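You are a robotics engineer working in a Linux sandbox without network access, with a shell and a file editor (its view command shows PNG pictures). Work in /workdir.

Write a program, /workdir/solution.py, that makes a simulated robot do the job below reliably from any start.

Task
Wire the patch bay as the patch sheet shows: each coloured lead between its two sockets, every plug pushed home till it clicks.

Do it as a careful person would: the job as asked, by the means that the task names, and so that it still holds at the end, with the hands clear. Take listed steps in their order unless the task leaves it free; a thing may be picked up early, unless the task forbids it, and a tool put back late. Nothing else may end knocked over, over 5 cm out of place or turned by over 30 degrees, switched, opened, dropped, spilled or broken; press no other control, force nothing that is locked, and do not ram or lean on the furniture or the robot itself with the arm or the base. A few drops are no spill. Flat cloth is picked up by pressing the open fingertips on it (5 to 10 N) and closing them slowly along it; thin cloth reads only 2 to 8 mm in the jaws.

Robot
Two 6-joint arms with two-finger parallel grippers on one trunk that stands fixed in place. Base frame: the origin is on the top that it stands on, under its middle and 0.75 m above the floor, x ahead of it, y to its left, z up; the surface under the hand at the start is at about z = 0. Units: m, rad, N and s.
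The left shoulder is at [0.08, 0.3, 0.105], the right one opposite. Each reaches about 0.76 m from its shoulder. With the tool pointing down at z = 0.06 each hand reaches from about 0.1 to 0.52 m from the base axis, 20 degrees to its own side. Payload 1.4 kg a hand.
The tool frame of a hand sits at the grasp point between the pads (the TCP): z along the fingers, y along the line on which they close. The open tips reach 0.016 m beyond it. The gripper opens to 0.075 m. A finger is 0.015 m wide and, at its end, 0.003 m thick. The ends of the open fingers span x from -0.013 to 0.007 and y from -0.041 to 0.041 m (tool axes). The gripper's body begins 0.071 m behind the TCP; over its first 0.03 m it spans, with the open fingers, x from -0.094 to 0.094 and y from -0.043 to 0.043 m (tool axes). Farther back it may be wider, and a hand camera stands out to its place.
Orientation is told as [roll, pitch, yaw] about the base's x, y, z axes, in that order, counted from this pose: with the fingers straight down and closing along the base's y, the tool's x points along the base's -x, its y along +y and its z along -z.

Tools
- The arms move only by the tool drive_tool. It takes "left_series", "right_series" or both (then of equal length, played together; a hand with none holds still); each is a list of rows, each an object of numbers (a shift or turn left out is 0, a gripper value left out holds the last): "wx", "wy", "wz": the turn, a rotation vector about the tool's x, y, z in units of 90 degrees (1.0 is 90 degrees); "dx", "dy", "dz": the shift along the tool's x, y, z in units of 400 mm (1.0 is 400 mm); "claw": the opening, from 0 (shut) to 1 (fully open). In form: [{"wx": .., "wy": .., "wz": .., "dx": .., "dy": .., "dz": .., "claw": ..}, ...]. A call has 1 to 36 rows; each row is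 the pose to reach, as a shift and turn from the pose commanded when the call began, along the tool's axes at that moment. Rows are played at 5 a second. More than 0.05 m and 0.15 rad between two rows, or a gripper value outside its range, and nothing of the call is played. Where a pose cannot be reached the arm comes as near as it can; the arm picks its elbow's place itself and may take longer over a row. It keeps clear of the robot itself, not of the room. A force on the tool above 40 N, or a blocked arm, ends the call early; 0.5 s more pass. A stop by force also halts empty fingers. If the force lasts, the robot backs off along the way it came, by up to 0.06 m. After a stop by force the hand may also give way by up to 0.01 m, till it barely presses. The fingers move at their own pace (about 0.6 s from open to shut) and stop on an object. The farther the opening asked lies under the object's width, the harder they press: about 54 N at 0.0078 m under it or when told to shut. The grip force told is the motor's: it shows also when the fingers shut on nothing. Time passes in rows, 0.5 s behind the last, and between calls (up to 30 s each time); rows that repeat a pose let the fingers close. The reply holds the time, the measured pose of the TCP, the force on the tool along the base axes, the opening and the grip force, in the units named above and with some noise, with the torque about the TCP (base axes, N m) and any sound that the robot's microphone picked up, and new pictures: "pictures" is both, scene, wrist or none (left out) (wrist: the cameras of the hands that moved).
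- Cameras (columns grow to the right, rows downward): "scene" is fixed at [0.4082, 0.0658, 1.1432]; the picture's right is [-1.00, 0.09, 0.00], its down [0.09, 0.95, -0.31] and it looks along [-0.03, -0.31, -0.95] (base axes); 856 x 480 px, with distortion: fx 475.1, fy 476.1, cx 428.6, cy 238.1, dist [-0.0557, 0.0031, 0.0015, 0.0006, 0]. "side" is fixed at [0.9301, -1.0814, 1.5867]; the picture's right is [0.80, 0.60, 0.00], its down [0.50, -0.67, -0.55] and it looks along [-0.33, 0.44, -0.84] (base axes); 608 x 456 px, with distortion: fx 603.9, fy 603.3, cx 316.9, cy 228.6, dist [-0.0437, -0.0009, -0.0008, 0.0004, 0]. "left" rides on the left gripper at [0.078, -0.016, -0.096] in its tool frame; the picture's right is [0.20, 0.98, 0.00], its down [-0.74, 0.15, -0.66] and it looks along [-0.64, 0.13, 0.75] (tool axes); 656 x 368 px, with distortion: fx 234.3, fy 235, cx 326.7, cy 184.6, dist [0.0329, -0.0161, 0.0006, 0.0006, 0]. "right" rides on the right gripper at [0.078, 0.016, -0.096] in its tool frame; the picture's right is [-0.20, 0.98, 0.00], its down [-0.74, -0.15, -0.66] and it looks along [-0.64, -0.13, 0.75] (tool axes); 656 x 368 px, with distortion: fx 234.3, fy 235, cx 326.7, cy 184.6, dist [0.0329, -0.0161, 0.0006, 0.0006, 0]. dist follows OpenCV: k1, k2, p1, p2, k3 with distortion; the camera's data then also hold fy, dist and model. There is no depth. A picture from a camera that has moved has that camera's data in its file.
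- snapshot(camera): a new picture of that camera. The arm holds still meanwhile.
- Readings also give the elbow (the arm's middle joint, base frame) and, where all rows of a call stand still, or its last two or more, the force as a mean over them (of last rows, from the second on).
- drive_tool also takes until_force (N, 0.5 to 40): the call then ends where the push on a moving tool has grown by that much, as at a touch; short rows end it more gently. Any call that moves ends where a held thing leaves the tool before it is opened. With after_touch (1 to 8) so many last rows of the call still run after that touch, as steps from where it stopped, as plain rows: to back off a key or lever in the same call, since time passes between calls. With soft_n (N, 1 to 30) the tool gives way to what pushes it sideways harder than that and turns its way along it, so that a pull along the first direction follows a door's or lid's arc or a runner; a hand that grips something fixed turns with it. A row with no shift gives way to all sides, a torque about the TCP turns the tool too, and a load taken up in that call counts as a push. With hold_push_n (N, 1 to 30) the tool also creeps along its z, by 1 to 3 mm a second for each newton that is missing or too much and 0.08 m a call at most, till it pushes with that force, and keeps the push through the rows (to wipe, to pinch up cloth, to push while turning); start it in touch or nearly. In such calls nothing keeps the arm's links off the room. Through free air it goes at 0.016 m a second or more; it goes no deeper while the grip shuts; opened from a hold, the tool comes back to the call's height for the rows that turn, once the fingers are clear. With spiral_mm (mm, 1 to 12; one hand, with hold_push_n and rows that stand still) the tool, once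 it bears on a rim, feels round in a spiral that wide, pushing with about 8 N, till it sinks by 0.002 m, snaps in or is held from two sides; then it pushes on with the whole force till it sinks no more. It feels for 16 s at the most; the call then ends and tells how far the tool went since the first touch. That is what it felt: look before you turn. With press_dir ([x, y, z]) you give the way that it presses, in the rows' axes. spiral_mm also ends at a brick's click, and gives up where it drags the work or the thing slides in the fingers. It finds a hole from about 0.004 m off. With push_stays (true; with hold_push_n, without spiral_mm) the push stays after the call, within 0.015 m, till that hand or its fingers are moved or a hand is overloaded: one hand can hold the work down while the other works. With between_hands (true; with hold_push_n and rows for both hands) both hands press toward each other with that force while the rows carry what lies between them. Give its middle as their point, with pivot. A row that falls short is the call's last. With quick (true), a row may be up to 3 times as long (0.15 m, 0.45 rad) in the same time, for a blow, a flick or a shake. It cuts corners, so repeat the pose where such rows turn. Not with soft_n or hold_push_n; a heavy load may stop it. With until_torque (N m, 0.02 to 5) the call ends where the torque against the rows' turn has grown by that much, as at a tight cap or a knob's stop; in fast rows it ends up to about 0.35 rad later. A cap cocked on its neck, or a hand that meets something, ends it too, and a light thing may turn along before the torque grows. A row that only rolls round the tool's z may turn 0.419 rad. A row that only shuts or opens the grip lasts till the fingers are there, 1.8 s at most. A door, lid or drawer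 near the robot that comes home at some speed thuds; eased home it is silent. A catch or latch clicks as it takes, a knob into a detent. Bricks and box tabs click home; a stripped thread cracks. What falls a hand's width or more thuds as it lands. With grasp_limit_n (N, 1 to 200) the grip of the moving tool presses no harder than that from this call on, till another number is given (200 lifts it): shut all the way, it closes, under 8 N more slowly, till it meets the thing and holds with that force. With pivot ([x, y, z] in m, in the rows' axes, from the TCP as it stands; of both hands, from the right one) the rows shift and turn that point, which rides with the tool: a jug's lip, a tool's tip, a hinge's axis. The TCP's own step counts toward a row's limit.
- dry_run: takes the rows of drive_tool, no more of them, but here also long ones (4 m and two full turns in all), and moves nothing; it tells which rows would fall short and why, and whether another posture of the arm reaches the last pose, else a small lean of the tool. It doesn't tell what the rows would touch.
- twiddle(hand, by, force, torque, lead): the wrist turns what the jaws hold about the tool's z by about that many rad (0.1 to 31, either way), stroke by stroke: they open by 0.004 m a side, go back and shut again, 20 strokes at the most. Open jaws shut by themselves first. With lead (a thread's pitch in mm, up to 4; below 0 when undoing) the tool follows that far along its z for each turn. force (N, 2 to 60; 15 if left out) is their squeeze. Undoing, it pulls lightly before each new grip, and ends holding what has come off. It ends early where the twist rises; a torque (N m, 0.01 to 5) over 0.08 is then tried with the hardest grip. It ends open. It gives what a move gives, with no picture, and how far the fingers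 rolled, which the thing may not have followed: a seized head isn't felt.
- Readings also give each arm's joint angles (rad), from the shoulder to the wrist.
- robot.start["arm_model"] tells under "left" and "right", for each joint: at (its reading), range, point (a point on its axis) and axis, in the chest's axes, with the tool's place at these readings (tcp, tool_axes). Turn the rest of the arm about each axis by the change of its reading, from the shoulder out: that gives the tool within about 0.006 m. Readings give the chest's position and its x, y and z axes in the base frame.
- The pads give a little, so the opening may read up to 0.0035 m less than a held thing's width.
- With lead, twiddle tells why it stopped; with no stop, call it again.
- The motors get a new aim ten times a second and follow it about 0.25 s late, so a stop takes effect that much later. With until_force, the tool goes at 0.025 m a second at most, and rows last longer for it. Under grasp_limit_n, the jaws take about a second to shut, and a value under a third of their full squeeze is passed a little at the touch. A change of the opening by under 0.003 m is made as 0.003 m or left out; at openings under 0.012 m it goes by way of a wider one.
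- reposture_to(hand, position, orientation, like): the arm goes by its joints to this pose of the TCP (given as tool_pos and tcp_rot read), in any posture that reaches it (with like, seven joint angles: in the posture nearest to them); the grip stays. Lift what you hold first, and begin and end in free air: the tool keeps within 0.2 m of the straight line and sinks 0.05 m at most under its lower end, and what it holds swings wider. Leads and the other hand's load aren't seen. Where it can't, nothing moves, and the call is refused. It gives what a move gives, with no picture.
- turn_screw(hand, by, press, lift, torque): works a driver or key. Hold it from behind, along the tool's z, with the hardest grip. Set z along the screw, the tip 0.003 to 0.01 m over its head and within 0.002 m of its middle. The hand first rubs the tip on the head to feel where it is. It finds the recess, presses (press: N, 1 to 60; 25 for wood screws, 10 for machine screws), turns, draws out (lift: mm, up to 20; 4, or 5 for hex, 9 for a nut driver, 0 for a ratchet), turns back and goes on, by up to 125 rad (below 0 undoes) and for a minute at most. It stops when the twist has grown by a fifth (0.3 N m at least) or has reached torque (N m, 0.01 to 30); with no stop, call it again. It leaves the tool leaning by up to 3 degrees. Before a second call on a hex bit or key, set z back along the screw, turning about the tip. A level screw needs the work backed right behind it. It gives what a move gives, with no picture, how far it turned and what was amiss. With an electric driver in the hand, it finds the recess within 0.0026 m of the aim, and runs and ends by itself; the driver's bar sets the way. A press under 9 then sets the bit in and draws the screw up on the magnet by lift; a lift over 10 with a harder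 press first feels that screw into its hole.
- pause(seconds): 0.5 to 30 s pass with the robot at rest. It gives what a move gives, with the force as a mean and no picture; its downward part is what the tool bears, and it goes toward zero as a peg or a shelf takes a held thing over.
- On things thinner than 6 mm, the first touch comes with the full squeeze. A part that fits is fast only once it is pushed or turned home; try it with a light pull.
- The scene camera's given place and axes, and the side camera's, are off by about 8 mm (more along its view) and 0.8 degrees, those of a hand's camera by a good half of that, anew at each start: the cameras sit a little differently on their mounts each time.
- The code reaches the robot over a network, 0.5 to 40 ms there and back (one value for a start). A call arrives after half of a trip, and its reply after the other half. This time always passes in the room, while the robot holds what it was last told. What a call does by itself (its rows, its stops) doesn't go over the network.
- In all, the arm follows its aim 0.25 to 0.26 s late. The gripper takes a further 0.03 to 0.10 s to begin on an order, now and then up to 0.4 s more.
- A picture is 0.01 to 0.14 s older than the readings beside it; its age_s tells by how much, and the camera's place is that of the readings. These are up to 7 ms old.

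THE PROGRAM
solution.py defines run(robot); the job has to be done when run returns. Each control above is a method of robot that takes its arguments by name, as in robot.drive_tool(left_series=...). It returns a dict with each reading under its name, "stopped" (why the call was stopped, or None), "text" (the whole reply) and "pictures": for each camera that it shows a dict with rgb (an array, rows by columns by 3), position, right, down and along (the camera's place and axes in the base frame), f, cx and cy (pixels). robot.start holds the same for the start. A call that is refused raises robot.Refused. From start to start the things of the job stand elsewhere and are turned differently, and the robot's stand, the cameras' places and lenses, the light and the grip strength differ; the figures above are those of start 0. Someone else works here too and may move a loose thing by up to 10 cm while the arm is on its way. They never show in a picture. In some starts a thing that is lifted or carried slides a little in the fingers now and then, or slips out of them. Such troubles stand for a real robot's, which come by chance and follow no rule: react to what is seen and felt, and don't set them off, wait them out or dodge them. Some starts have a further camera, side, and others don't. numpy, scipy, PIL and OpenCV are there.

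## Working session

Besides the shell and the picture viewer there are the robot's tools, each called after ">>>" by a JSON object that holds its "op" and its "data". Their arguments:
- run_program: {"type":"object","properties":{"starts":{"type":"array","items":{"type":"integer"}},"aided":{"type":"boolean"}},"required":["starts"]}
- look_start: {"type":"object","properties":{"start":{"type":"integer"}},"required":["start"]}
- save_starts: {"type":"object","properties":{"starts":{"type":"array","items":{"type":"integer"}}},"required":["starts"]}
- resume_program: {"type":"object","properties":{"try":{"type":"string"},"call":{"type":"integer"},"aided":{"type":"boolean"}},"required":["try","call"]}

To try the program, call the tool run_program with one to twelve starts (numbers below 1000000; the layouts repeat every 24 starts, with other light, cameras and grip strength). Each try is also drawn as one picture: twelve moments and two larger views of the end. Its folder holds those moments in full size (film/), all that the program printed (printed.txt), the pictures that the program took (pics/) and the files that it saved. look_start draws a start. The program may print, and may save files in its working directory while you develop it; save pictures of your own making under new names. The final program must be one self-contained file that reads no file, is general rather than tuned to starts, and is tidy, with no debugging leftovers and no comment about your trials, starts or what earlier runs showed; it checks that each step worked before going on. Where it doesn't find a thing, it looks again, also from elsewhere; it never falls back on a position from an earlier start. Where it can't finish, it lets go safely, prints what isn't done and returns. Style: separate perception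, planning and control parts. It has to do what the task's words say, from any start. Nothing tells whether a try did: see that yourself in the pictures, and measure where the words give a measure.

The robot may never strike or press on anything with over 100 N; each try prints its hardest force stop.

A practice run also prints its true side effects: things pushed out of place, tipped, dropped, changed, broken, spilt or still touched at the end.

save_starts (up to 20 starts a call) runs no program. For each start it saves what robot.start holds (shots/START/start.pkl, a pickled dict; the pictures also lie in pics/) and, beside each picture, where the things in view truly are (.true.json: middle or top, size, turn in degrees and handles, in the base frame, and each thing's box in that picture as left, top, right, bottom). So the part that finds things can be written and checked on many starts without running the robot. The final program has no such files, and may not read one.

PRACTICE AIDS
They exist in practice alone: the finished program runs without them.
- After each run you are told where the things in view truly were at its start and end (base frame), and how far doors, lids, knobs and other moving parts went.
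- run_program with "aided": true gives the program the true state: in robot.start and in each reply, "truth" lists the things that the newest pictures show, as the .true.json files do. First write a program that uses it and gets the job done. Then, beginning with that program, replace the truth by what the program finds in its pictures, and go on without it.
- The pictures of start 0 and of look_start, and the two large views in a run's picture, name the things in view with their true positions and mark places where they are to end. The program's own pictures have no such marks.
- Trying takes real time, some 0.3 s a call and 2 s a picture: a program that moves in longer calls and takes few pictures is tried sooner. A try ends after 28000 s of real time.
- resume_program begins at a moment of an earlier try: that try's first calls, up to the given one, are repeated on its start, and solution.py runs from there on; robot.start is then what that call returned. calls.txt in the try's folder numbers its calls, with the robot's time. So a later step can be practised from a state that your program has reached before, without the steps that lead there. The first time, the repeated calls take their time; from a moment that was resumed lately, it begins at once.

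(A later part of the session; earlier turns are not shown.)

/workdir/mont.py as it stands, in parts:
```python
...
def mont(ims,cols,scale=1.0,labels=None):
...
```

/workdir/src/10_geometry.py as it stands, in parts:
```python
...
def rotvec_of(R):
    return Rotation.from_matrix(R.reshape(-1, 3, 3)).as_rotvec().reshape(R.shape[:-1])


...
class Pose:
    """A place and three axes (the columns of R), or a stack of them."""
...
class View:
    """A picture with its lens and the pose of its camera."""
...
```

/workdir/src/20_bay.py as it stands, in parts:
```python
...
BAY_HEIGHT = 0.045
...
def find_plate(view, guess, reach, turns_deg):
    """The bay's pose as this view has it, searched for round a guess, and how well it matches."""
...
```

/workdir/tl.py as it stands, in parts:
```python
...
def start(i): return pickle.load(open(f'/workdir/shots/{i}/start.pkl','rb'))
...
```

```bash
cd /workdir; cat dev.py e16lib.py
```

```text
# ---- development harness (not part of the final program)
import pickle, time, os, copy
np.set_printoptions(precision=4,suppress=True,linewidth=170)
KEYS=('clock','left_','right_','chest ')
def extra(r): return ' | '.join(l for l in r['text'].split('\n') if not l.startswith(KEYS) and 'joints allow' not in l)
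LOG=[];STATE={};TAG=['']
def say(*a):
    with open('trace.txt','a') as f: print(*a,file=f)
def tag(t): TAG[0]=t
def dump(): pickle.dump(LOG,open('log.pkl','wb'))
def axis(t):
    y=np.radians(t['yaw']);k=np.radians(t['tilt'])
    return np.array([-np.sin(y)*np.sin(k),np.cos(y)*np.sin(k),-np.cos(k)])
def plugs_of(r,col): return [(np.array(t['centre']),axis(t)) for t in r.get('truth',[]) if t['name']==col+' jack plug']
def ypr(R):
    a=Rotation.from_matrix(R@FINGERS_DOWN).as_euler('ZYX',degrees=True);return np.array([a[0],-a[1],a[2]]).round(1)
_play=Hand.play
def play(self,readings,claw,**o):
    t=time.time();ok=_play(self,readings,claw,**o);r=self.reply
    LOG.append(dict(r,tag=TAG[0],side=self.side,cmd=(self.command.p,self.command.R),cal=(self.arm.offsets.copy(),self.arm.mount.copy()),state=copy.deepcopy(STATE)))
    P=self.pose
    say(f"{len(LOG)-1} [{TAG[0]}] t={r['clock']:.1f} p={(P.p*1000).round(1)} {ypr(P.R)} e={((self.reading.p-self.command.p)*1000).round(1)} {np.degrees(rotvec_of(self.reading.R@self.command.R.T)).round(1)} F={self.read('force')} w={self.width} g={self.read('grasp_force')} {extra(r)[:200]}".replace('stopped in row','STOP').replace("the force on the tool changed by as much as was asked; the commanded pose now lies on the row's line, as far along as the tool got",''))
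    return ok
Hand.play=play
def inhand(h,col,quiet=False):
    P=h.pose;L=sorted(plugs_of(h.reply,col),key=lambda t:norm(t[0]-P.p));c,d=L[0]
    co,do=P.to_own(c),P.R.T@d
    if not quiet: say('     inhand',(co*1000).round(1),do.round(2),'theta',np.degrees(np.arctan2(do[0],do[2])).round(1),'tip',((c+.0385*d)*1000).round(0),*[f"other c={(a*1000).round(0)} d={b.round(2)}" for a,b in L[1:]])
    return co,do
def showplugs(h,col): say('     ',col,*[f"c={(a*1000).round(0)} d={b.round(2)}" for a,b in plugs_of(h.reply,col)])
def resume(robot,run,call):
    """state after call number `call` (1-based) of the run whose log holds all calls"""
    L=pickle.load(open(f'/workdir/runs/{run}/log.pkl','rb'));LOG.extend(L[:call+1])
    now=robot.start;h=Hand.__new__(Hand);h.robot=robot;h.side='right';h.arm=Arm(L[0],'right');h.reply=now
    r=L[call];h.command=Pose(*r['cmd']);h.arm.offsets,h.arm.mount=r['cal'];STATE.update(r['state'])
    say('resumed',now['clock'],r['clock'])
    if 'truth' not in now or not now['truth']: h.reply=dict(now,truth=r.get('truth',[]))
    return h
def getbay(): return Pose(*STATE['bay'])
def dev_calibrate(robot,h):
    bay,_=find_plate(View(robot.start['pictures']['scene']),Pose([0.3,-0.25,BAY_HEIGHT]),0.2,range(-30,31,3))
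    S=[];tag('cal')
    h.move(Pose([0.30,h.pose.p[1],0.13],attitude(0,5)))
    for x,y,z,yaw,tilt,roll in ((0.02,0,0.14,0,5,0),(0.02,-0.07,0.11,40,5,0),(-0.01,-0.05,0.09,0,20,15),(-0.01,0.05,0.09,0,20,-15),(0.02,0.07,0.11,-40,5,0)):
        h.move(Pose(bay.p*[1,1,0]+[x,y,z],attitude(yaw,tilt,roll)),rest=1,pictures='wrist',claw=1)
        v=h.view();f=survey_sockets(v,bay)
        if f:
            S.append((v.angles,v.told,v,*f));b2,e=calibrate(h.arm,bay,S)
            say('   n',len(f[0]),b2.p,round(e,2),np.degrees(h.arm.offsets).round(1),(h.arm.mount[:3]*1e3).round(1),np.degrees(h.arm.mount[3:]).round(1))
    STATE['bay']=(b2.p,b2.R)
    return b2
def run(robot):
    if 'arm_model' in robot.start and robot.start['clock']==0: LOG.append(dict(robot.start,tag='start'))
    try: main(robot)
    finally: dump()
def tr(h,col):
    P=h.pose;T=sorted([t for t in h.reply.get('truth',[]) if t['name']==col+' jack plug'],key=lambda t:norm(np.array(t['centre'])-P.p))
    if T: say('     own',(P.to_own(T[0]['centre'])*1000).round(1),*[f"c={(np.array(t['centre'])*1000).round(0)} yaw={t['yaw']} tilt={t['tilt']}" for t in T])
    return [np.array(t['centre']) for t in T]
def true_plugs(r,col):
    T=r.get('truth',[]);P=[(np.array(t['centre']),axis(t)) for t in T if t['name']==col+' jack plug']
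    K=[t for t in T if t['name']==col+' patch lead']
    if not K or len(P)<2: return P
    m=np.array(K[0]['centre']);C=np.array(K[0]['corners']);F=np.array([-1,-1,1.]);best=None
    for a in (1,F):
        for b in (1,F):
            Q=[(P[0][0],P[0][1]*a),(P[1][0],P[1][1]*b)]
            e=norm(((Q[0][0]-0.085*Q[0][1]+Q[1][0]-0.085*Q[1][1])/2-m)[:2])-sum(0.05*(norm(C-(c-0.0385*d)).min()<0.0025) for c,d in Q)
            if best is None or e<best[0]: best=(e,Q)
    return best[1]
def tp(h,col):
    P=h.pose;L=sorted(true_plugs(h.reply,col),key=lambda t:norm(t[0]-P.p))
    if L:
        c,d=L[0];do=P.R.T@d
        say('     own',(P.to_own(c)*1000).round(1),'theta',np.degrees(np.arctan2(do[0],do[2])).round(0),'dy',do[1].round(2),'tip',((c+.0385*d)*1000).round(0),*[f"| c={(a*1000).round(0)} d={b.round(2)}" for a,b in L])
    return L
def around(d,yaw,theta):
    """tool axes with d at theta from z in the x-z plane, camera azimuth near that of yaw"""
    y=attitude(yaw)[:,1];y=unit(y-(y@d)*d);x=np.cross(y,d)
    return np.column_stack([x,y,d])@turn([0,-np.radians(theta),0])
PADP=np.array([-0.004,0,0.012])
def dirof(th): return np.array([np.sin(th),0,np.cos(th)])
def held(h,col):
    c,d=tp(h,col)[0];P=h.pose;do=P.R.T@d;th=np.arctan2(do[0],do[2]);return P.to_own(c),th
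def steepest(h,point,at,yaw,lo=-35):
    ts=np.arange(lo,40,1.);G=Pose.stack([Pose.placing(point,at,attitude(yaw,t)) for t in ts]);ok=h.arm.reaches(G,0.05)
    return ts[ok][0] if ok.any() else 30
def land(h,col,G):
    tag('down');h.move(G.shifted([0,0,0.010]),G.shifted([0,0,-0.003]),step=0.008,rest=1)
    tag('grip');h.move(claw=0,rest=2,pictures='wrist');c,th=held(h,col)
    if abs(h.width-0.0128)>0.002: raise Trouble('grip')
    return c,th
def fwd(yaw): return np.array([np.cos(np.radians(yaw)),np.sin(np.radians(yaw)),0])
def left(yaw): return fwd(yaw+90)
def stage_for(h,g,yaw,bay):
    X,Y,W=[a.ravel() for a in np.meshgrid(np.arange(0.18,0.345,0.015),g[1]+np.arange(-0.12,0.121,0.015),yaw+np.arange(-60,61,6.))]
    cost=np.hypot(X-g[0],Y-g[1])+0.07*abs(np.radians(W-yaw))
    ok=(abs(Y-bay.p[1])>0.20)&((Y>bay.p[1])|(X>0.26))
    o=np.argsort(np.where(ok,cost,9))[:600]
    G=Pose.stack([Pose.placing(PADP,np.array([X[i],Y[i],0.012]),attitude(W[i],-34)) for i in o]);r=h.arm.reaches(G,0.07)
    i=o[np.argmax(r)];return X[i],Y[i],W[i]
def touching(at,yaw,t):
    R=attitude(yaw,t);low=min((R@np.array([x,0,0.016]))[2] for x in(-0.008,0.004));P=Pose.placing(PADP,at,R);P.p[2]=-low+0.004;return P
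def pick(h,col,c,d,bay):
    g=c-0.014*d;yaw=np.degrees(np.arctan2(-d[1],-d[0]))
    way=[Pose.placing(PADP,g+[0,0,z],attitude(yaw,steepest(h,PADP,g+[0,0,z],yaw))) for z in (0.10,0.06,0.03,0.012)]
    say('pick yaw',yaw,[float(ypr(w.R)[1]) for w in way])
    P=h.pose;rad=np.degrees(np.arctan2(g[1]+0.3,g[0]-0.06))
    tag(col+' over');h.move(Pose([max(P.p[0],0.3),P.p[1],0.26],attitude(ypr(P.R)[0],30)),Pose([max(g[0],0.3),g[1],0.26],attitude(rad/2,30)),claw=0.45,pictures='both')
    h.move(*way[:2],rest=1,pictures='both');tp(h,col)
    c,d=min(true_plugs(h.reply,col),key=lambda t:norm(t[0]-c));g=c-0.014*d
    t=ypr(way[-1].R)[1]
    h.move(Pose.placing(PADP,g+[0,0,0.02],way[2].R),step=0.02,rest=1,pictures='wrist');tp(h,col)
    c,th=land(h,col,touching(g,yaw,t))
    if t>-31:
        x,y,yaw=stage_for(h,g,yaw,bay);say('stage',x,y,yaw);at=np.array([x,y,0.007]);G=touching(at,yaw,t)
        tag('drag');h.move(h.pose.shifted([0,0,0.006]),G.shifted([0,0,0.003]),G,step=0.015,angle_step=0.08,pictures='both');tp(h,col)
        h.move(claw=0.30,rest=1)
        G=touching(at,yaw,-34)
        tag('tilt');h.move(h.aim.shifted([0,0,0.004]),G.shifted([0,0,0.004]),G.shifted([0,0,-0.003]),step=0.008,rest=1,pictures='wrist');tp(h,col)
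        tag('grip');h.move(claw=0,rest=2,pictures='wrist');c,th=held(h,col)
        if abs(h.width-0.0128)>0.002: raise Trouble('grip')
    return c,th
def raise_up(h,col,c,th,bay):
    tip=c+0.0385*dirof(th);y0,t0,_=ypr(h.pose.R);p0=h.pose.to_world(tip);T=np.degrees(th)
    if p0[1]<bay.p[1]: at,yaw=np.array([0.37,min(p0[1],bay.p[1]-0.22),0.02]),np.clip(y0,-25,0)
    else: at,yaw=np.array([max(0.30,p0[0]+0.04),max(p0[1],bay.p[1]+0.23),0.02]),np.clip(y0,-5,10)
    tag('raise');h.move(*[Pose.placing(tip,p0+(at-p0)*k+[0,0,0.008],attitude(y0+(yaw-y0)*k,t0+(T-t0)*k)) for k in (0.1,0.3,0.5,0.75,1)],step=0.02,angle_step=0.1,pictures='both');tp(h,col)
    tag('lift');h.move(Pose.placing(tip,np.array([at[0],at[1],0.33]),attitude(yaw/2,T)),step=0.035,calm=True,pictures='wrist');tp(h,col)
def other(h,col,s,yaw):
    L=sorted(true_plugs(h.reply,col),key=lambda t:norm(t[0]-h.pose.p));c,d=L[1];t=c+0.0385*d;F=np.array([fwd(yaw),left(yaw),UP])
    say('     B tip-hole',(F@(t-s)*1000).round(1),'lean',np.degrees(np.arcsin(F[:2]@d)).round(0),'B-A',(F@(t-L[0][0]-0.0385*L[0][1])*1000).round(0))
    return t,d
def drop(h,col,tip,T,s,yaw,side,away):
    R=attitude(yaw,T);at=s-side*0.05*left(yaw)
    def A(z,o=0): return Pose.placing(tip,at+o+[0,0,z],R)
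    tag('carry');h.move(A(0.285,away),step=0.02,pictures='both');other(h,col,s,yaw)
    tag('lower');h.move(A(0.17,away),A(0.135),step=0.015,rest=3,pictures='both');other(h,col,s,yaw)
    for k in range(7):
        tag('land');h.move(A(0.05),step=0.012,rest=1,pictures='both');t,d=other(h,col,s,yaw)
        if t[2]<s[2]-0.0015 and norm((t-s)[:2])<0.005: break
        e=(s-t)*[1,1,0];e*=min(1,0.04/norm(e));up=A(0.135);at=at+e
        tag('again');h.move(up,A(0.135),step=0.012,rest=3,pictures='wrist');other(h,col,s,yaw)
    else: raise Trouble('no landing')
    say('LANDED',col,k)
    for j in range(3):
        if t[2]<s[2]-0.007: break
        at=at+d*[1,1,0]*0.12
        tag('erect');h.move(A(0.05),step=0.008,rest=1,pictures='both');t,d=other(h,col,s,yaw)
def seat(h,col,s,yaw,c,th,up=0.025):
    tip=c+0.0385*dirof(th);R=attitude(yaw,np.degrees(th))
    tag('hover');h.move(Pose.placing(tip,s+[0,0,up],R),Pose.placing(tip,s+[0,0,0.009],R),step=0.015,rest=1,pictures='both');cc,d=tp(h,col)[0]
    for k in range(3):
        t=cc+0.0385*d;e=s-t;e[2]=0
        tag('align');h.move(h.aim.shifted(e+[0,0,s[2]+0.004-t[2]]),step=0.004,rest=1,pictures='wrist');cc,d=tp(h,col)[0]
        if norm((cc+0.0385*d-s)[:2])<0.0011: break
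    top=h.aim;z0=h.pose.to_world(tip)[2]
    tag('peck');h.move(h.arm.braced(top.shifted([0,0,-0.008]),tip,-1.5*UP),step=0.005,rest=1,pictures='wrist');cc,d=tp(h,col)[0]
    for F in (2,4):
        dz=h.pose.to_world(tip)[2]-z0
        tag(f'push{F}');h.move(h.arm.braced(top.shifted([0,0,dz-0.005]),tip,-F*UP),step=0.01,rest=1,pictures='wrist');cc,d=tp(h,col)[0]
    if cc[2]>0.0805: raise Trouble('missed')
    tag('relax');h.move(h.pose,step=0.02);
    h.move(claw=0.33,rest=1,pictures='wrist');tp(h,col)
def near(h,col,s): return min(true_plugs(h.reply,col),key=lambda t:norm(t[0]-s-[0,0,0.02]))
def home(h,col,s,yaw,T=25):
    for attempt in range(3):
        c,d=near(h,col,s);g=c-0.021*d;G=Pose.placing(PADP,g,attitude(yaw,T))
        tag('steepen');h.move(G,step=0.01,angle_step=0.1,rest=1,pictures='both');tp(h,col)
        c,d=near(h,col,s);e=(c-0.021*d-h.pose.to_world(PADP))
        if norm(e)>0.002: h.move(h.aim.shifted(e),rest=1,pictures='wrist')
        tag('grip');h.move(claw=0,rest=2,pictures='wrist');tp(h,col)
        top=h.pose;z0=top.p[2];snap=False
        for F,w in ((5,0),(14,0),(18,2.5),(21,4)):
            dz=h.pose.p[2]-z0;G=top.shifted([0,0,dz-0.004]);mid=G.to_own(s+[0,0,-0.008])
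            way=[G]+([Pose.placing(mid,G.to_world(mid),turn(np.radians(w)*np.array([np.cos(a),np.sin(a),0]))@G.R) for a in np.radians(yaw+np.array([-90,-30,30,90,150,210,270]))]+[G] if w else [])
            tag(f'home{F}');h.move(*[h.arm.braced(g,PADP,-F*UP) for g in way],step=0.015,rest=1,pictures='wrist');tp(h,col)
            if 'snap' in h.reply['text']: snap=True;break
        tag('relax');h.move(h.pose,step=0.02)
        h.move(claw=0.33,rest=1,pictures='wrist');tp(h,col)
        if snap: break
    say('HOME',col,snap,attempt,F)
    tag('out');h.move(h.aim@Pose([0,0,-0.05]),Pose(h.aim.p-0.025*fwd(yaw)+[0,0,0.13],h.aim.R),step=0.02,pictures='both');tp(h,col)
def reach_b(h,col,s,yaw,T=25):
    c,d=near(h,col,s);G=Pose.placing(PADP,c-0.021*d,attitude(yaw,T))
    tag('toB');h.move(Pose(G.p-0.025*fwd(yaw)+[0,0,0.12],G.R),G@Pose([0,0,-0.045]),step=0.02,claw=0.42,rest=1,pictures='both');tp(h,col)
def lead(h,col,bay,side,sb,yl,away,sa,ya,ypa,ypb):
    S=bay.to_world(SOCKETS)
    P=true_plugs(h.reply,col)
    if len(P)<2: P=true_plugs(T0,col)
    c,d=min(P,key=lambda t:side*t[0][1])
    c,th=pick(h,col,c,d,bay);tip=c+0.0385*dirof(th);T=np.degrees(th)
    raise_up(h,col,c,th,bay)
    drop(h,col,tip,T,S[sb],yl,side,np.array([*away,0]))
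    seat(h,col,S[sa],ya,c,th);home(h,col,S[sa],ypa)
    reach_b(h,col,S[sb],ypb);home(h,col,S[sb],ypb);dump()
def true_bay(r,bay):
    for t in r['truth']:
        if 'bay' in t['name']: say(t)
    say([t['name'] for t in r['truth']])
```

```bash
cd /workdir; cat e19.py src/20_bay.py
```

```text
def watch(robot,L):
    p=robot.snapshot(camera='left');p=p['pictures']['left'] if 'pictures' in p else p
    cv2.imwrite(f'w{len(LOG)-1:03d}.jpg',p['rgb'][...,::-1])
def stand(h,col,tip,T,s,yaw,side,f=0.010):
    R=attitude(yaw,T);at=s+f*fwd(yaw)+side*0.004*left(yaw)
    def A(z): return Pose.placing(tip,at+[0,0,z],R)
    tag('carry');h.move(A(0.275),step=0.03,calm=True,pictures='wrist');other(h,col,s,yaw)
    tag('lower');h.move(A(0.05),step=0.02,calm=True,pictures='both');other(h,col,s,yaw)
def seat(h,col,s,yaw,c,th,up=0.02):
    tip=c+0.0385*dirof(th);R=attitude(yaw,np.degrees(th))
    tag('hover');h.move(Pose.placing(tip,s+[0,0,up],R),Pose.placing(tip,s+[0,0,0.009],R),step=0.015,rest=1,pictures='wrist');cc,d=tp(h,col)[0]
    for k in range(3):
        t=cc+0.0385*d;e=s-t;e[2]=0
        tag('align');h.move(h.aim.shifted(e+[0,0,s[2]+0.004-t[2]]),step=0.004,rest=1,pictures='wrist');cc,d=tp(h,col)[0]
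        if norm((cc+0.0385*d-s)[:2])<0.0011: break
    top=h.aim;z0=h.pose.to_world(tip)[2]
    tag('peck');h.move(h.arm.braced(top.shifted([0,0,-0.008]),tip,-1.5*UP),step=0.005,rest=1,pictures='wrist');cc,d=tp(h,col)[0]
    for F in (2,3):
        dz=h.pose.to_world(tip)[2]-z0
        tag(f'push{F}');h.move(h.arm.braced(top.shifted([0,0,dz-0.005]),tip,-F*UP),step=0.01,rest=1,pictures='wrist');cc,d=tp(h,col)[0]
    if cc[2]>0.0805: raise Trouble('missed')
    tag('relax');h.move(h.pose,step=0.02);
    h.move(claw=0.33,rest=1,pictures='wrist');tp(h,col)
def back(h,col,d=0.03): tag('back');h.move(h.aim.shifted(-d*unit(h.aim.R[:,2]*[1,1,0])+[0,0,0.012]),step=0.02,pictures='wrist');tp(h,col)
def grasp(h,col,which,yaw,T0=50,off=0.03):
    def G():
        c,d=which();lean=np.degrees(np.arctan2(-d@fwd(yaw),-d[2]));side=np.degrees(np.arcsin(d@left(yaw)))
        R=turn(fwd(yaw)*np.radians(np.clip(side,-10,10)))@attitude(yaw,np.clip(T0-lean,min(35,T0),55));say('     G',c,'lean',round(lean),round(side))
        return Pose.placing(PADP+[0,0,-0.002],c-0.016*d,R)
    tag('near');h.move(G().shifted(-off*fwd(yaw)+[0,0,0.008]),step=0.02,claw=0.42,rest=1,pictures='wrist')
    h.move(G(),step=0.012,rest=1,pictures='wrist');e=G().p-h.pose.p
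    if norm(e)>0.004: h.move(h.aim.shifted(e),step=0.01,rest=1,pictures='wrist')
    tag('grip');h.move(claw=0,rest=2,pictures='wrist');c,th=held(h,col)
    if abs(h.width-0.0128)>0.002: raise Trouble('grip')
    return c,th
def far(h,col,s): return max(true_plugs(h.reply,col),key=lambda t:norm(t[0]-s-[0,0,0.01]))
def press(h,col,s,yaw,T,come):
    c,d=near(h,col,s);R=attitude(yaw,T);E=np.array([-0.003,0,0.016])
    def G(sv): return Pose.placing(E,c+sv*d,R)
    if come is not None:
        tag('come');h.move(G(-0.03).shifted(come+[0,0,0.12]),G(-0.03).shifted(come),step=0.025,claw=0.4,pictures='wrist');tp(h,col)
    tag('steep');h.move(G(-0.033),step=0.012,angle_step=0.1,rest=1,pictures='wrist');tp(h,col);watch(h.robot,0)
    c,d=near(h,col,s);e=G(-0.033).p-h.pose.p
    if norm(e)>0.0015: h.move(h.aim.shifted(e),rest=1,pictures='wrist')
    tag('boot');h.move(claw=0,rest=2,pictures='wrist',grasp_limit_n=6);tp(h,col);top=h.pose;z0=top.p[2]
    for F in (6,14,19,24):
        dz=h.pose.p[2]-z0
        tag(f'home{F}');h.move(h.arm.braced(top.shifted([0,0,dz-0.004]),E,-F*UP),step=0.012,rest=1,pictures='wrist');tp(h,col)
        if 'snap' in h.reply['text']: break
    say('HOME',col,'snap' in h.reply['text'],F);watch(h.robot,0)
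    tag('relax');h.move(h.pose,step=0.02,grasp_limit_n=200);h.move(claw=0.33,rest=1,pictures='wrist');tp(h,col)
def leave(h,col,way): tag('out');h.move(h.aim.shifted(way+[0,0,0.015]),h.aim.shifted(way+[0,0,0.15]),step=0.02,pictures='wrist');tp(h,col)
def bring(h,col,bay,side,sa,ya,sb,yb):
    S=bay.to_world(SOCKETS);P=true_plugs(h.reply,col)
    if len(P)<2: P=true_plugs(T0,col)
    c,d=min(P,key=lambda t:side*t[0][1])
    c,th=pick(h,col,c,d,bay);tip=c+0.0385*dirof(th);T=np.degrees(th)
    raise_up(h,col,c,th,bay);stand(h,col,tip,T,S[sa],ya,side)
    seat(h,col,S[sa],ya,c,th);back(h,col,0.025)
    c,th=grasp(h,col,lambda:far(h,col,S[sa]),ya);tip=c+0.0385*dirof(th);t=h.pose.to_world(tip);t[2]=0.06
    tag('lift');h.move(Pose.placing(tip,t,h.pose.R),step=0.015)
    seat(h,col,S[sb],yb,c,th,0.015);leave(h,col,-0.02*fwd(yb))
    press(h,col,S[sa],0,5,np.array([0.03,0,0]));leave(h,col,np.array([0.03,0,0]));dump()
def transfer(h,col,bay,a,ya,b,yb,around=False):
    S=bay.to_world(SOCKETS);G=Pose.placing(PADP,S[a]-0.03*fwd(ya)+[0,0,0.16],attitude(ya,40));tag('transfer');h.move(G,step=0.03,claw=0.42,pictures='wrist')
    c,th=grasp(h,col,lambda:near(h,col,S[a]),ya,40,0.025);tip=c+0.0385*dirof(th);t=h.pose.to_world(tip);t[2]=0.06;T=np.degrees(th)
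    way=[Pose.placing(tip,t,h.pose.R)]
    if around:
        for k in (0.25,0.75): way.append(Pose.placing(tip,S[a]+k*(S[b]-S[a])+[-0.028,0,0.02],attitude(ya+k*(yb-ya),T-8)))
    tag('pull');h.move(*way,step=0.012,pictures='wrist');tp(h,col)
    seat(h,col,S[b],yb,c,th,0.015);press(h,col,S[b],yb/2,15,None);leave(h,col,-0.02*fwd(yb));dump()
def main(robot):
    global T0
    h=Hand(robot,'right');bay=dev_calibrate(robot,h);T0=robot.start
    if norm(bay.p-[0.29,-0.2905,0.045])<0.008: bay=Pose([0.290,-0.2905,0.045])
    l=Hand(robot,'left');l.move(Pose([0.40,0.25,0.25],attitude(-45,30)),Pose([0.46,0.0,0.25],attitude(-110,50)),claw=1) if abs(robot.start['pictures']['scene']['f']-475.1)<0.3 else l.move(Pose([0.33,0.40,0.15],attitude(0,0)))
    S=bay.to_world(SOCKETS)
    if abs(robot.start['pictures']['scene']['f']-475.1)<0.3:
        bring(h,'purple',bay,-1,11,-15,5,-10);l.move(Pose([0.40,0.30,0.25],attitude(-45,30)))
        bring(h,'white',bay,-1,10,-10,3,-20)
        transfer(h,'purple',bay,5,-10,4,-5);transfer(h,'white',bay,3,-20,5,-15,True)
    else:
        bring(h,'blue',bay,1,6,10,0,0);bring(h,'yellow',bay,1,7,10,1,15)
        transfer(h,'blue',bay,0,0,2,25,True);transfer(h,'yellow',bay,1,15,0,0)
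# =============================================================================
# Perception: the bay
# =============================================================================

BAY_HEIGHT = 0.045
BAY_HALF = np.array([0.050, 0.1335])
SOCKETS = np.array([[(row - 0.5) * 0.038, (column - 2.5) * 0.043, 0.0]
                    for row in range(2) for column in range(6)])


def plate_look(points):
    """Rough brightness of the bay's top at points in its own frame, without the lettering."""
    x, y = points[..., 0], points[..., 1]
    look = np.where(x < -0.0325, 1.25, np.where((x > 0.033) & (x < 0.048), 0.3, 1.0))
    radius = norm(points[..., None, :] - SOCKETS).min(axis=-1)
    look = look * np.interp(radius * 1000, [3.2, 3.6, 4.4, 4.8, 8.7, 9.3], [0, 0.9, 0.9, 0, 0, 1])
    return np.where((abs(x) < BAY_HALF[0]) & (abs(y) < BAY_HALF[1]), look, 0.0).astype(np.float32)


def local_contrast(image, valid, fine, coarse):
    """Band-pass with its amplitude evened out, so that shade and glare count little."""
    def blur(values, sigma):
        return cv2.GaussianBlur(values * valid, (0, 0), sigma) / (cv2.GaussianBlur(valid, (0, 0), sigma) + 1e-3)
    band = blur(image, fine) - blur(image, coarse)
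    return band / np.sqrt(blur(band * band, coarse) + 0.005) * valid


def find_plate(view, guess, reach, turns_deg):
    """The bay's pose as this view has it, searched for round a guess, and how well it matches."""
    cell = 0.0015
    half = BAY_HALF + 0.012
    look = plate_look(plane_grid(*half, cell))
    look = local_contrast(look, np.ones_like(look), 1.0, 5.0)
    grid = plane_grid(*(half + reach), cell)
    best = (-1.0, guess)
    for angle in np.radians(turns_deg):
        pose = Pose(guess.p, turn([0, 0, angle]) @ guess.R)
        pixels = view.project(pose.to_world(grid))
        seen = local_contrast(sample_image(view.grey, pixels), np.floor(sample_image(view.open, pixels) + 1e-3), 1.0, 5.0)
        score, cells = peak_of(cv2.matchTemplate(seen, look, cv2.TM_CCORR) / np.sum(look * look))
        if score > best[0]:
            best = (score, Pose(pose.to_world(np.append(cells * cell, 0)), pose.R))
    return best[1], best[0]


def spot_sockets(view, bay, reach, which=range(len(SOCKETS))):
    """Numbers and pixels of the empty sockets that show within reach of where they are expected."""
    cell, half = 0.0004, 0.0116
    look = cv2.GaussianBlur(plate_look(plane_grid(half, half, cell) + SOCKETS[2]), (0, 0), 1.3)
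    grid = plane_grid(half + reach, half + reach, cell)
    numbers, pixels = [], []
    for number in which:
        patch = view.sample(view.grey, bay.to_world(grid + SOCKETS[number]))
        score, cells = peak_of(cv2.matchTemplate(patch, look, cv2.TM_CCOEFF_NORMED))
        place = SOCKETS[number] + np.append(cells * cell, 0)
        disc = bay.to_world(plane_grid(0.009, 0.009, 0.003) + place)
        if score > 0.6 and np.abs(cells).max() * cell < reach - cell and view.sample(view.open, disc).min() > 0.9:
            numbers.append(number)
            pixels.append(view.project(bay.to_world(place)))
    return np.array(numbers, int), np.array(pixels).reshape(-1, 2)


def fit_camera(view, points, pixels, slack, turn_slack):
    """The camera pose near the view's own that brings the points to the pixels, and their errors."""
    scale = np.repeat([slack, turn_slack], 3)

    def errors(step):
        return view.project(points, view.pose.nudged(step * scale)) - pixels
    step = least_squares(lambda s: np.append(errors(s) / 0.3, s), np.zeros(6), loss="soft_l1").x
    return view.pose.nudged(step * scale), norm(errors(step))


def survey_sockets(view, bay):
    """Numbers and pixels of the sockets in a view whose pose may be off by centimetres."""
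    seen, score = find_plate(view, bay, 0.04, [-3, 0, 3])
    told = view.pose
    view.pose = bay @ seen.inverse() @ told
    for reach in (0.008, 0.004, 0.002):
        numbers, pixels = spot_sockets(view, bay, reach)
        if len(numbers) < 4:
            break
        view.pose, errors = fit_camera(view, bay.to_world(SOCKETS[numbers]), pixels, 0.01, 0.05)
        numbers, pixels = numbers[errors < 0.6], pixels[errors < 0.6]
    view.pose = told
    return (numbers, pixels) if score > 0.2 and len(numbers) >= 5 else None
```

View /workdir/start0/pics/000_scene.png

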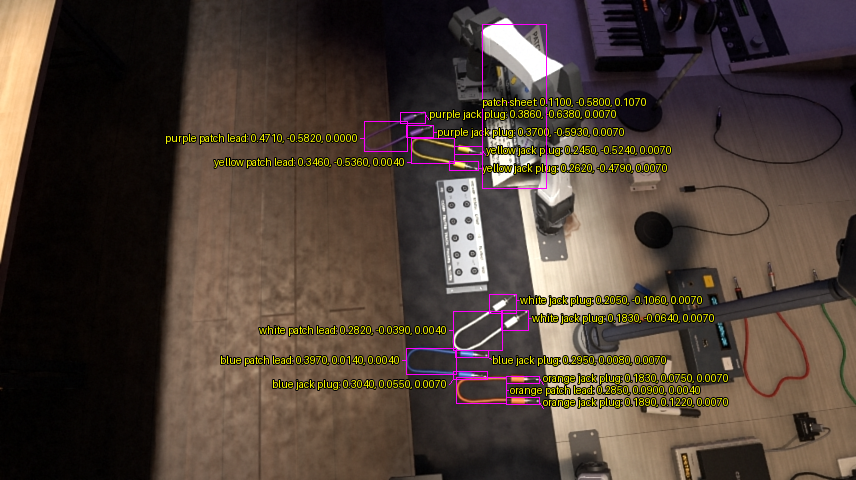

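```bash
cd /workdir; ls runs/023_start0 runs/023_start0/film; ls runs | tail -8; cat sh2.py vr.py tl.py build.py mont.py; cat shots/0/pics/*scene.true.json | head -c 2500; ls shots/0 shots/0/pics
```

```text
runs/023_start0:
calls.txt
film
film.png
log.pkl
pics
printed.txt
solution.py
trace.txt
w044.jpg
w049.jpg
w086.jpg
w092.jpg
w108.jpg
w113.jpg

runs/023_start0/film:
00_0s.png
01_20s.png
02_29s.png
03_48s.png
04_65s.png
05_77s.png
06_95s.png
07_106s.png
08_129s.png
09_154s.png
10_171s.png
11_195s.png
019_start48
020_start0
020_start24
021_start0
022_start0
022_start24
023_start0
023_start24
import sys,re
t=open(sys.argv[1]+'/trace.txt').read();a,b=int(sys.argv[2]),int(sys.argv[3]);keep=sys.argv[4] if len(sys.argv)>4 else '.'
t=re.sub(r'\n +',' ',t);t=re.sub(r'\n(HOME|stage|pick)',r' \1',t)
for l in t.split('\n'):
    m=re.match(r'(\d+) \[([^]]*)\]',l)
    if not m or not a<=int(m[1])<=b or not re.search(keep,m[2]): continue
    l=re.sub(r' +',' ',l);l=re.sub(r't=[\d.]+ |w=0.012[5-9] | g=[\d.]+| own \[[^]]*\]| dy [-\d.]+| F=\[[^]]*\]| tip \[[^]]*\]','',l);l=re.sub(r'(e=\[[^]]*\]) \[[^]]*\]',r'\1',l)
    l=re.sub(r'right hand out of reach.*?can: row \d+ \(','OUT(',l).replace('[ ','[').replace(' ]',']').replace('. ',' ').replace('.]',']').replace('d=[0 0 -1]','V').replace('d=[-0 0 -1]','V').replace('d=[0 -0 -1]','V').replace('d=[-0 -0 -1]','V').replace('theta ','th')
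    l=re.sub(r'(\d\d\d?)\.\d\b',r'\1',l)
    print(l[:230])
import sys,pickle
from mont import *
d=sys.argv[1];L=pickle.load(open(d+'/log.pkl','rb'));ims=[];lab=[]
for k in sys.argv[2:]:
    r=L[int(k)]
    if 'right' in r['pictures']:
        ims.append((255*(r['pictures']['right']['rgb'][::-1,::-1,::-1]/255.)**0.65).astype(np.uint8));lab.append(f"{k} {r['tag']}")
cv2.imwrite('v/a.png',mont(ims,3 if len(ims)>4 else 2,0.85 if len(ims)>4 else 1,lab))
import pickle,json,glob,os
from core import *
np.set_printoptions(precision=3,suppress=True,linewidth=200)
COLS=['purple','yellow','white','blue','orange']
def axis(t):
    y=np.radians(t['yaw']);k=np.radians(t['tilt'])
    return np.array([-np.sin(y)*np.sin(k),np.cos(y)*np.sin(k),-np.cos(k)])
def true_plugs(T,col):
    out=[];K=[np.array(t['corners']) for t in T if t['name']==col+' patch lead']
    for t in T:
        if t['name']!=col+' jack plug': continue
        c=np.array(t['centre']);d=axis(t)
        if K:
            k=K[0][np.argmin(abs(norm(K[0]-c)-0.0385))]
            if abs(norm(k-c)-0.0385)<0.003:
                e=unit(c-k);tl=np.radians(t['tilt']);d=np.append(unit(e[:2])*np.sin(tl),-np.cos(tl)) if norm(e[:2])>1e-6 else e
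        out.append((c,d))
    return out
def start(i): return pickle.load(open(f'/workdir/shots/{i}/start.pkl','rb'))
def truth(i):
    T=[]
    for n in('scene','side','right','left'):
        f=f'/workdir/shots/{i}/pics/000_{n}.true.json'
        if os.path.exists(f):
            for t in json.load(open(f))['things']:
                if not any(t['name']==u['name'] and t['centre']==u['centre'] for u in T): T.append(t)
    return T
import glob,sys
src=''.join(open(f).read() for f in sorted(glob.glob('/workdir/src/[0-9]*.py')))
open('/workdir/core.py','w').write(src.rstrip()+'\n')
if len(sys.argv)>1:
    open('/workdir/solution.py','w').write((src+''.join(open('/workdir/'+f).read()+'\n' for f in sys.argv[1:] if f!='final')).rstrip()+'\n')
import ast,builtins
t=ast.parse(open('/workdir/solution.py').read());defs=set(dir(builtins))
for n in ast.walk(t):
    if isinstance(n,ast.Name) and not isinstance(n.ctx,ast.Load): defs.add(n.id)
    elif isinstance(n,(ast.FunctionDef,ast.ClassDef)): defs.add(n.name)
    elif isinstance(n,ast.arg): defs.add(n.arg)
    elif isinstance(n,ast.alias): defs.add((n.asname or n.name).split('.')[0])
    elif isinstance(n,ast.ExceptHandler) and n.name: defs.add(n.name)
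print('undefined:',sorted({n.id for n in ast.walk(t) if isinstance(n,ast.Name) and n.id not in defs}))
import cv2,numpy as np,sys
def mont(ims,cols,scale=1.0,labels=None):
    h=max(i.shape[0] for i in ims);w=max(i.shape[1] for i in ims)
    rows=(len(ims)+cols-1)//cols
    M=np.zeros((rows*h,cols*w,3),np.uint8)
    for k,i in enumerate(ims):
        if i.ndim==2: i=cv2.cvtColor(i,cv2.COLOR_GRAY2BGR)
        i=i.copy()
        if labels: cv2.putText(i,str(labels[k]),(4,18),cv2.FONT_HERSHEY_SIMPLEX,0.6,(0,255,0),2)
        M[(k//cols)*h:(k//cols)*h+i.shape[0],(k%cols)*w:(k%cols)*w+i.shape[1]]=i
    if scale!=1: M=cv2.resize(M,None,fx=scale,fy=scale,interpolation=cv2.INTER_AREA if scale<1 else cv2.INTER_CUBIC)
    return M
{"time_s": 0.0, "things": [{"name": "purple patch lead", "centre": [0.471, -0.582, 0.0], "corners": [[0.406, -0.58, 0.007], [0.422, -0.626, 0.007], [0.52, -0.586, -0.007], [0.506, -0.551, -0.003]], "top_z": 0.007, "box": [364, 121, 407, 151]}, {"name": "purple jack plug", "centre": [0.386, -0.638, 0.007], "size": [0.014, 0.014, 0.077], "yaw": 109.0, "tilt": 90, "foot_top_z": [-0.001, 0.015], "box": [400, 112, 425, 123]}, {"name": "purple jack plug", "centre": [0.37, -0.593, 0.007], "size": [0.014, 0.014, 0.077], "yaw": 109.0, "tilt": 90, "foot_top_z": [-0.001, 0.015], "box": [406, 125, 433, 137]}, {"name": "yellow patch lead", "centre": [0.346, -0.536, 0.004], "corners": [[0.28, -0.537, 0.007], [0.382, -0.57, 0.003], [0.395, -0.54, 0.003], [0.297, -0.492, 0.007]], "top_z": 0.007, "box": [411, 138, 454, 163]}, {"name": "yellow jack plug", "centre": [0.245, -0.524, 0.007], "size": [0.014, 0.014, 0.077], "yaw": 69.0, "tilt": 90, "foot_top_z": [0.0, 0.014], "box": [454, 146, 482, 154]}, {"name": "yellow jack plug", "centre": [0.262, -0.479, 0.007], "size": [0.014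, 0.014, 0.077], "yaw": 70.0, "tilt": 90, "foot_top_z": [0.0, 0.014], "box": [449, 161, 478, 170]}, {"name": "white patch lead", "centre": [0.282, -0.039, 0.004], "corners": [[0.216, -0.046, 0.007], [0.238, -0.088, 0.007], [0.332, -0.035, 0.003], [0.323, -0.006, 0.003]], "top_z": 0.007, "box": [453, 311, 502, 350]}, {"name": "white jack plug", "centre": [0.205, -0.106, 0.007], "size": [0.014, 0.014, 0.077], "yaw": 118.0, "tilt": 90, "foot_top_z": [0.0, 0.014], "box": [489, 294, 516, 313]}, {"name": "white jack plug", "centre": [0.183, -0.064, 0.007], "size": [0.014, 0.014, 0.077], "yaw": 118.0, "tilt": 90, "foot_top_z": [0.0, 0.014], "box": [501, 310, 528, 330]}, {"name": "blue patch lead", "centre": [0.397, 0.014, 0.004], "corners": [[0.332, 0.001, 0.007], [0.436, -0.01, 0.003], [0.446, 0.025, 0.003], [0.341, 0.048, 0.007]], "top_z": 0.007, "box": [406, 348, 456, 374]}, {"name": "blue jack plug", "centre": [0.295, 0.008, 0.007], "size": [0.014, 0.014, 0.077], "yaw": 80.0, "tilt": 90, "foot_top_z": [0.0, 0.014], "box": [455, 350, 488, 357]}, {"name": "blue jack plug", "centre": [0.304, 0.055, 0.007], "size": [0.014, 0.014, 0.077], "yaw": 79.0, "tilt": 90, "foot_top_z": [0.0, 0.014], "box": [453, 371, 487, 379]}, {"name": "orange patch lead", "centre": [0.285, 0.09, 0.004], "corners": [[0.221, 0.07, 0.007], [0.328, 0.068, 0.003], [0.33, 0.105, 0.003], [0.226, 0.118, 0.007]], "top_z": 0.007, "box": [456,shots/0:
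pics
start.pkl

shots/0/pics:
000_left.json
000_left.png
000_left.true.json
000_right.json
000_right.png
000_right.true.json
000_scene.json
000_scene.png
000_scene.true.json
000_side.json
000_side.png
000_side.true.json
```

View /workdir/runs/023_start0/film.png

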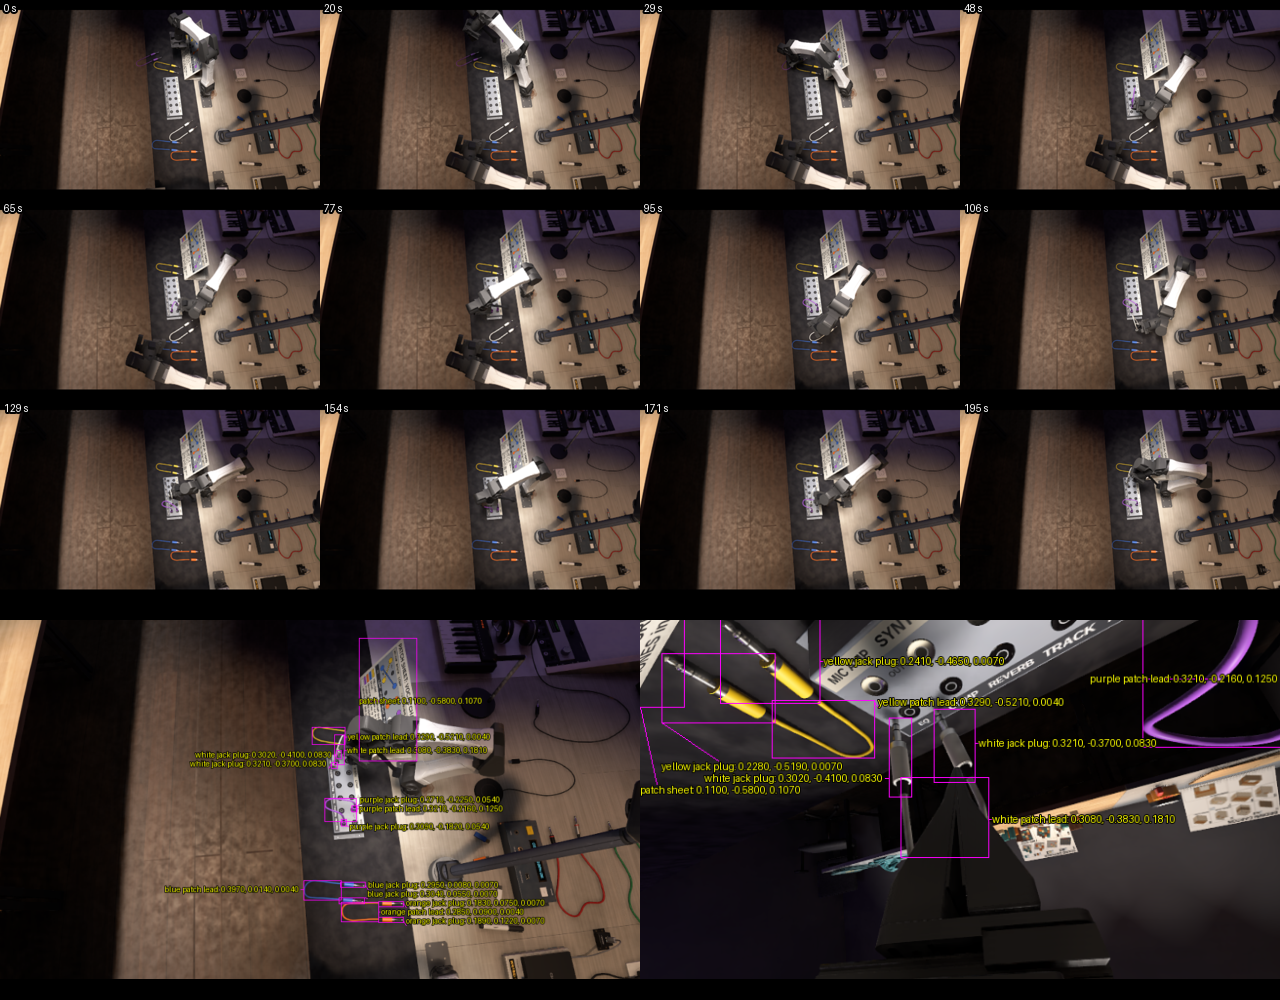

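```bash
cd /workdir; python3 - <<'E'
from mont import *
import glob
f=sorted(glob.glob('runs/023_start0/w*.jpg'))
cv2.imwrite('v/a.png',mont([cv2.imread(x) for x in f],3,0.85,[x[-8:] for x in f]))
E
```

```text
(no output)
```

View /workdir/v/a.png

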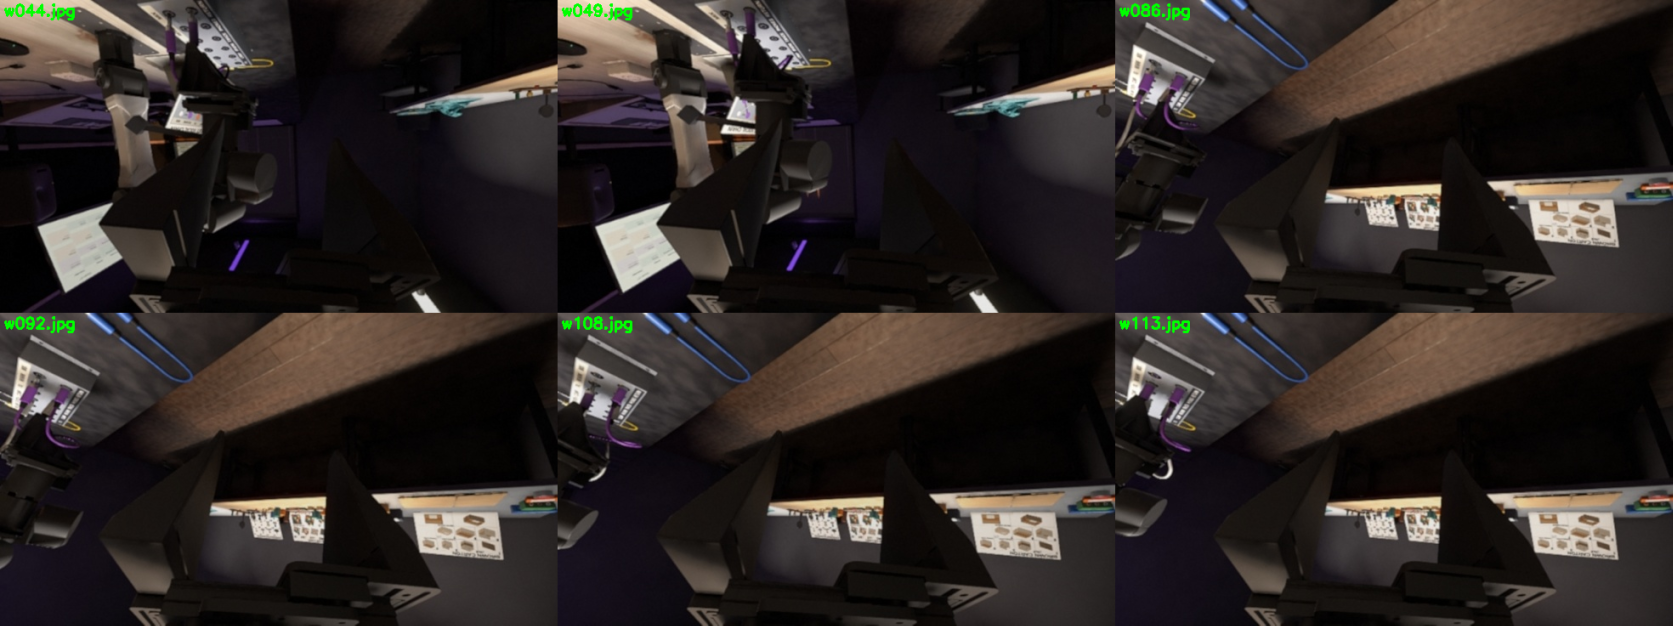

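```bash
cd /workdir; for d in runs/*; do if [ -f $d/trace.txt ]; then grep -H -E "snap|click" $d/trace.txt | sed -E 's/ e=.*F=/ F=/; s/runs\///; s/\/trace.txt//' | cut -c1-170; fi; done; python3 - <<'E'
from tl import *
for i in range(24):
    s=start(i);v=View(s['pictures']['scene']);b,sc=find_plate(v,Pose([0.3,-0.25,BAY_HEIGHT]),0.2,range(-30,31,3))
    # correct by plug truth offset
    print(i,(b.p[:2]*1000).round(),np.degrees(rotvec_of(b.R)[2]).round(),round(sc,2),'side' in s['pictures'],end=' | ')
E
```

```text
009_start0:35 [push] t=56.1 p=[ 305.5 -356.5   74.7] [-0.1 18.8  0.1] F=[-3.3, 0.5, 14.1] w=0.0127 g=54.2 heard: snap
012_start0:22 [push] t=45.5 p=[ 269.8 -399.    72.1] [-0.2 25.9 -0.5] F=[-3.8, 1.4, 13.9] w=0.0127 g=54.2 heard: snap
015_start0:48 [home15] t=76.2 p=[ 297.4 -226.6   67.6] [ 0.1 26.7  0.2] F=[-2.4, 0.0, 11.4] w=0.0125 g=54.1 heard: snap
017_start0:25 [plain20] t=45.3 p=[ 297.1 -220.7   59.1] [-33.8  55.1  -0.8] F=[4.3, 0.0, 20.0] w=0.0127 g=53.8 heard: snap
022_start24:31 [home18] t=57.6 p=[ 259.2 -185.5   81.9] [-0.5 23.3 -0.7] F=[0.8, 0.5, 14.9] w=0.0127 g=53.5 heard: snap
023_start0:49 [home19] t=86.4 p=[ 306.  -183.    99.4] [-0.   5.  -1.2] F=[1.1, 0.3, 15.5] w=0.0091 g=6.8 heard: snap
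023_start0:113 [home19] t=182.4 p=[ 264.  -225.4   99.8] [-2.6 12.3 -1.3] F=[1.6, 0.5, 10.2] w=0.0087 g=6.8 heard: snap
0 [ 292. -306.] 0.0 0.83 True | 1 [ 293. -289.] 0.0 0.79 True | 2 [ 287. -296.] 0.0 0.56 True | 3 [ 285. -289.] 0.0 0.57 True | 4 [ 295. -299.] 0.0 0.8 True | 5 [ 297. -275.] 0.0 0.47 True | 6 [ 284. -302.] 0.0 0.77 True | 7 [ 285. -277.] 0.0 0.58 True | 8 [ 292. -230.] 0.0 0.73 True | 9 [ 281. -295.] 0.0 0.69 True | 10 [ 304. -289.] 0.0 0.31 True | 11 [ 291. -291.] 0.0 0.79 True | 12 [ 291. -302.] 0.0 0.45 True | 13 [ 292. -291.] 0.0 0.74 True | 14 [ 294. -290.] 0.0 0.75 True | 15 [ 286. -276.] 0.0 0.54 True | 16 [ 291. -308.] 0.0 0.64 True | 17 [ 267. -296.] 0.0 0.53 True | 18 [ 299. -300.] 0.0 0.75 True | 19 [ 309. -304.] 0.0 0.76 True | 20 [ 284. -279.] 0.0 0.64 True | 21 [ 302. -290.] 0.0 0.57 True | 22 [ 281. -289.] 0.0 0.79 True | 23 [ 304. -284.] 0.0 0.51 True | 
```

```bash
cd /workdir; for d in runs/00[5-9]* runs/01*; do if [ -f $d/trace.txt ]; then echo $d $(grep -oE "^[0-9]+ \[[a-zA-Z ]+[0-9]*" $d/trace.txt | sed -E 's/^[0-9]+ \[//' | uniq | tr '\n' ',' | cut -c1-260); fi; done; cat e12.py
```

```text
runs/005_start0
runs/006_start15
runs/007_start0 cal,over,down,grip,lift,wall,arc,back,up,
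runs/008_start0 back,up,above,down,
runs/009_start0 lift,down,lift,down,lift,down,push,relax,leave,
runs/010_start0 over,grip,lift,above,down,push,relax,leave,
runs/011_start0 over,grip,back,over,grip,back,over,grip,back,
runs/012_start0 cal,yellow over,down,grip,carry,wall,arc,back,carry,hover,peck,push,relax,leave,look,near,grip,
runs/013_start0 cal,white over,down,grip,raise,lift,carry,hover,align,peck,push6,push11,push15,push18,push21,push24,push27,relax,leave,near,grip,
runs/014_start0
runs/015_start0 relax,back,near,grip,carry,hover,align,peck,push3,push5,relax,steepen,grip,home10,home15,home20,home25,relax,flatten,back,to first,steepen,grip,home10,home15,relax,flatten,back,purple over,down,grip,drag,tilt,down,grip,raise,lift,carry,lower,hover,align,peck,p
runs/016_start0
runs/017_start0 relax,yaw,plain8,plain12,plain16,plain20,relax,pull8,pull12,pull16,relax,reset,yaw,tilt,relax,pull8,pull12,relax,reset,yaw,tilt,relax,pull8,relax,reset,yaw,soft,relax,pull8,relax,reset,yaw,soft,relax,pull8,relax,reset,
runs/018_start0 cal,purple over,down,grip,drag,tilt,grip,raise,lift,carry,lower,hover,align,peck,push2,push4,relax,steepen,grip,home12,home16,home18,home21,relax,steepen,grip,home12,home16,home18,home21,relax,steepen,grip,home12,home16,home18,home21,relax,flatten,back,near,gr
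runs/019_start0 cal,
runs/019_start24 cal,
runs/019_start48 cal,
import re
def dry(h,poses):
    rows=[]
    for P in poses:
        own=h.command.inverse()@P;v=np.concatenate([own.p/0.4,rotvec_of(own.R)/(np.pi/2)])
        rows.append(dict(zip(("dx","dy","dz","wx","wy","wz"),v.tolist())))
    return h.robot.dry_run(right_series=rows)
PADP=np.array([-0.004,0,0.012])
def main(robot):
    h=Hand(robot,'right');h.move(Pose([0.33,h.pose.p[1],0.13],attitude(0,5)),Pose([0.36,-0.3,0.12],attitude(0,30)))
    S=Pose([0.290,-0.2905,0.045]).to_world(SOCKETS);out=[];yaws=(-55,-40,-25,-10,10,25,40,55)
    for T,ks in ((54,(6,7,9,10,11,0,2,3,4,5)),(42,(6,7,9,10,11,0,2,3,4,5))):
        say('tilt',T,yaws)
        for k in ks:
            o=''
            for yaw in yaws:
                G=Pose.placing(PADP,S[k]+[0,0,0.027],attitude(yaw,T));Fs=np.arange(0,28,2)
                P=[h.arm.braced(G,PADP,-F*UP) for F in Fs];r=dry(h,P)
                m=re.search(r'\(row (\d+): ([^;]*); short by ([\d.]+) m',r['text'])
                o+=f' {Fs[int(m[1])-1]-2:3d}{"b" if "meet" in m[2] else "j"}' if m else '  ok '
                out.append((T,k,yaw,[(p.p,p.R) for p in P],r['text']))
            say('OI'[k//6]+str(k%6),o)
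    pickle.dump(out,open('dry.pkl','wb'))
```

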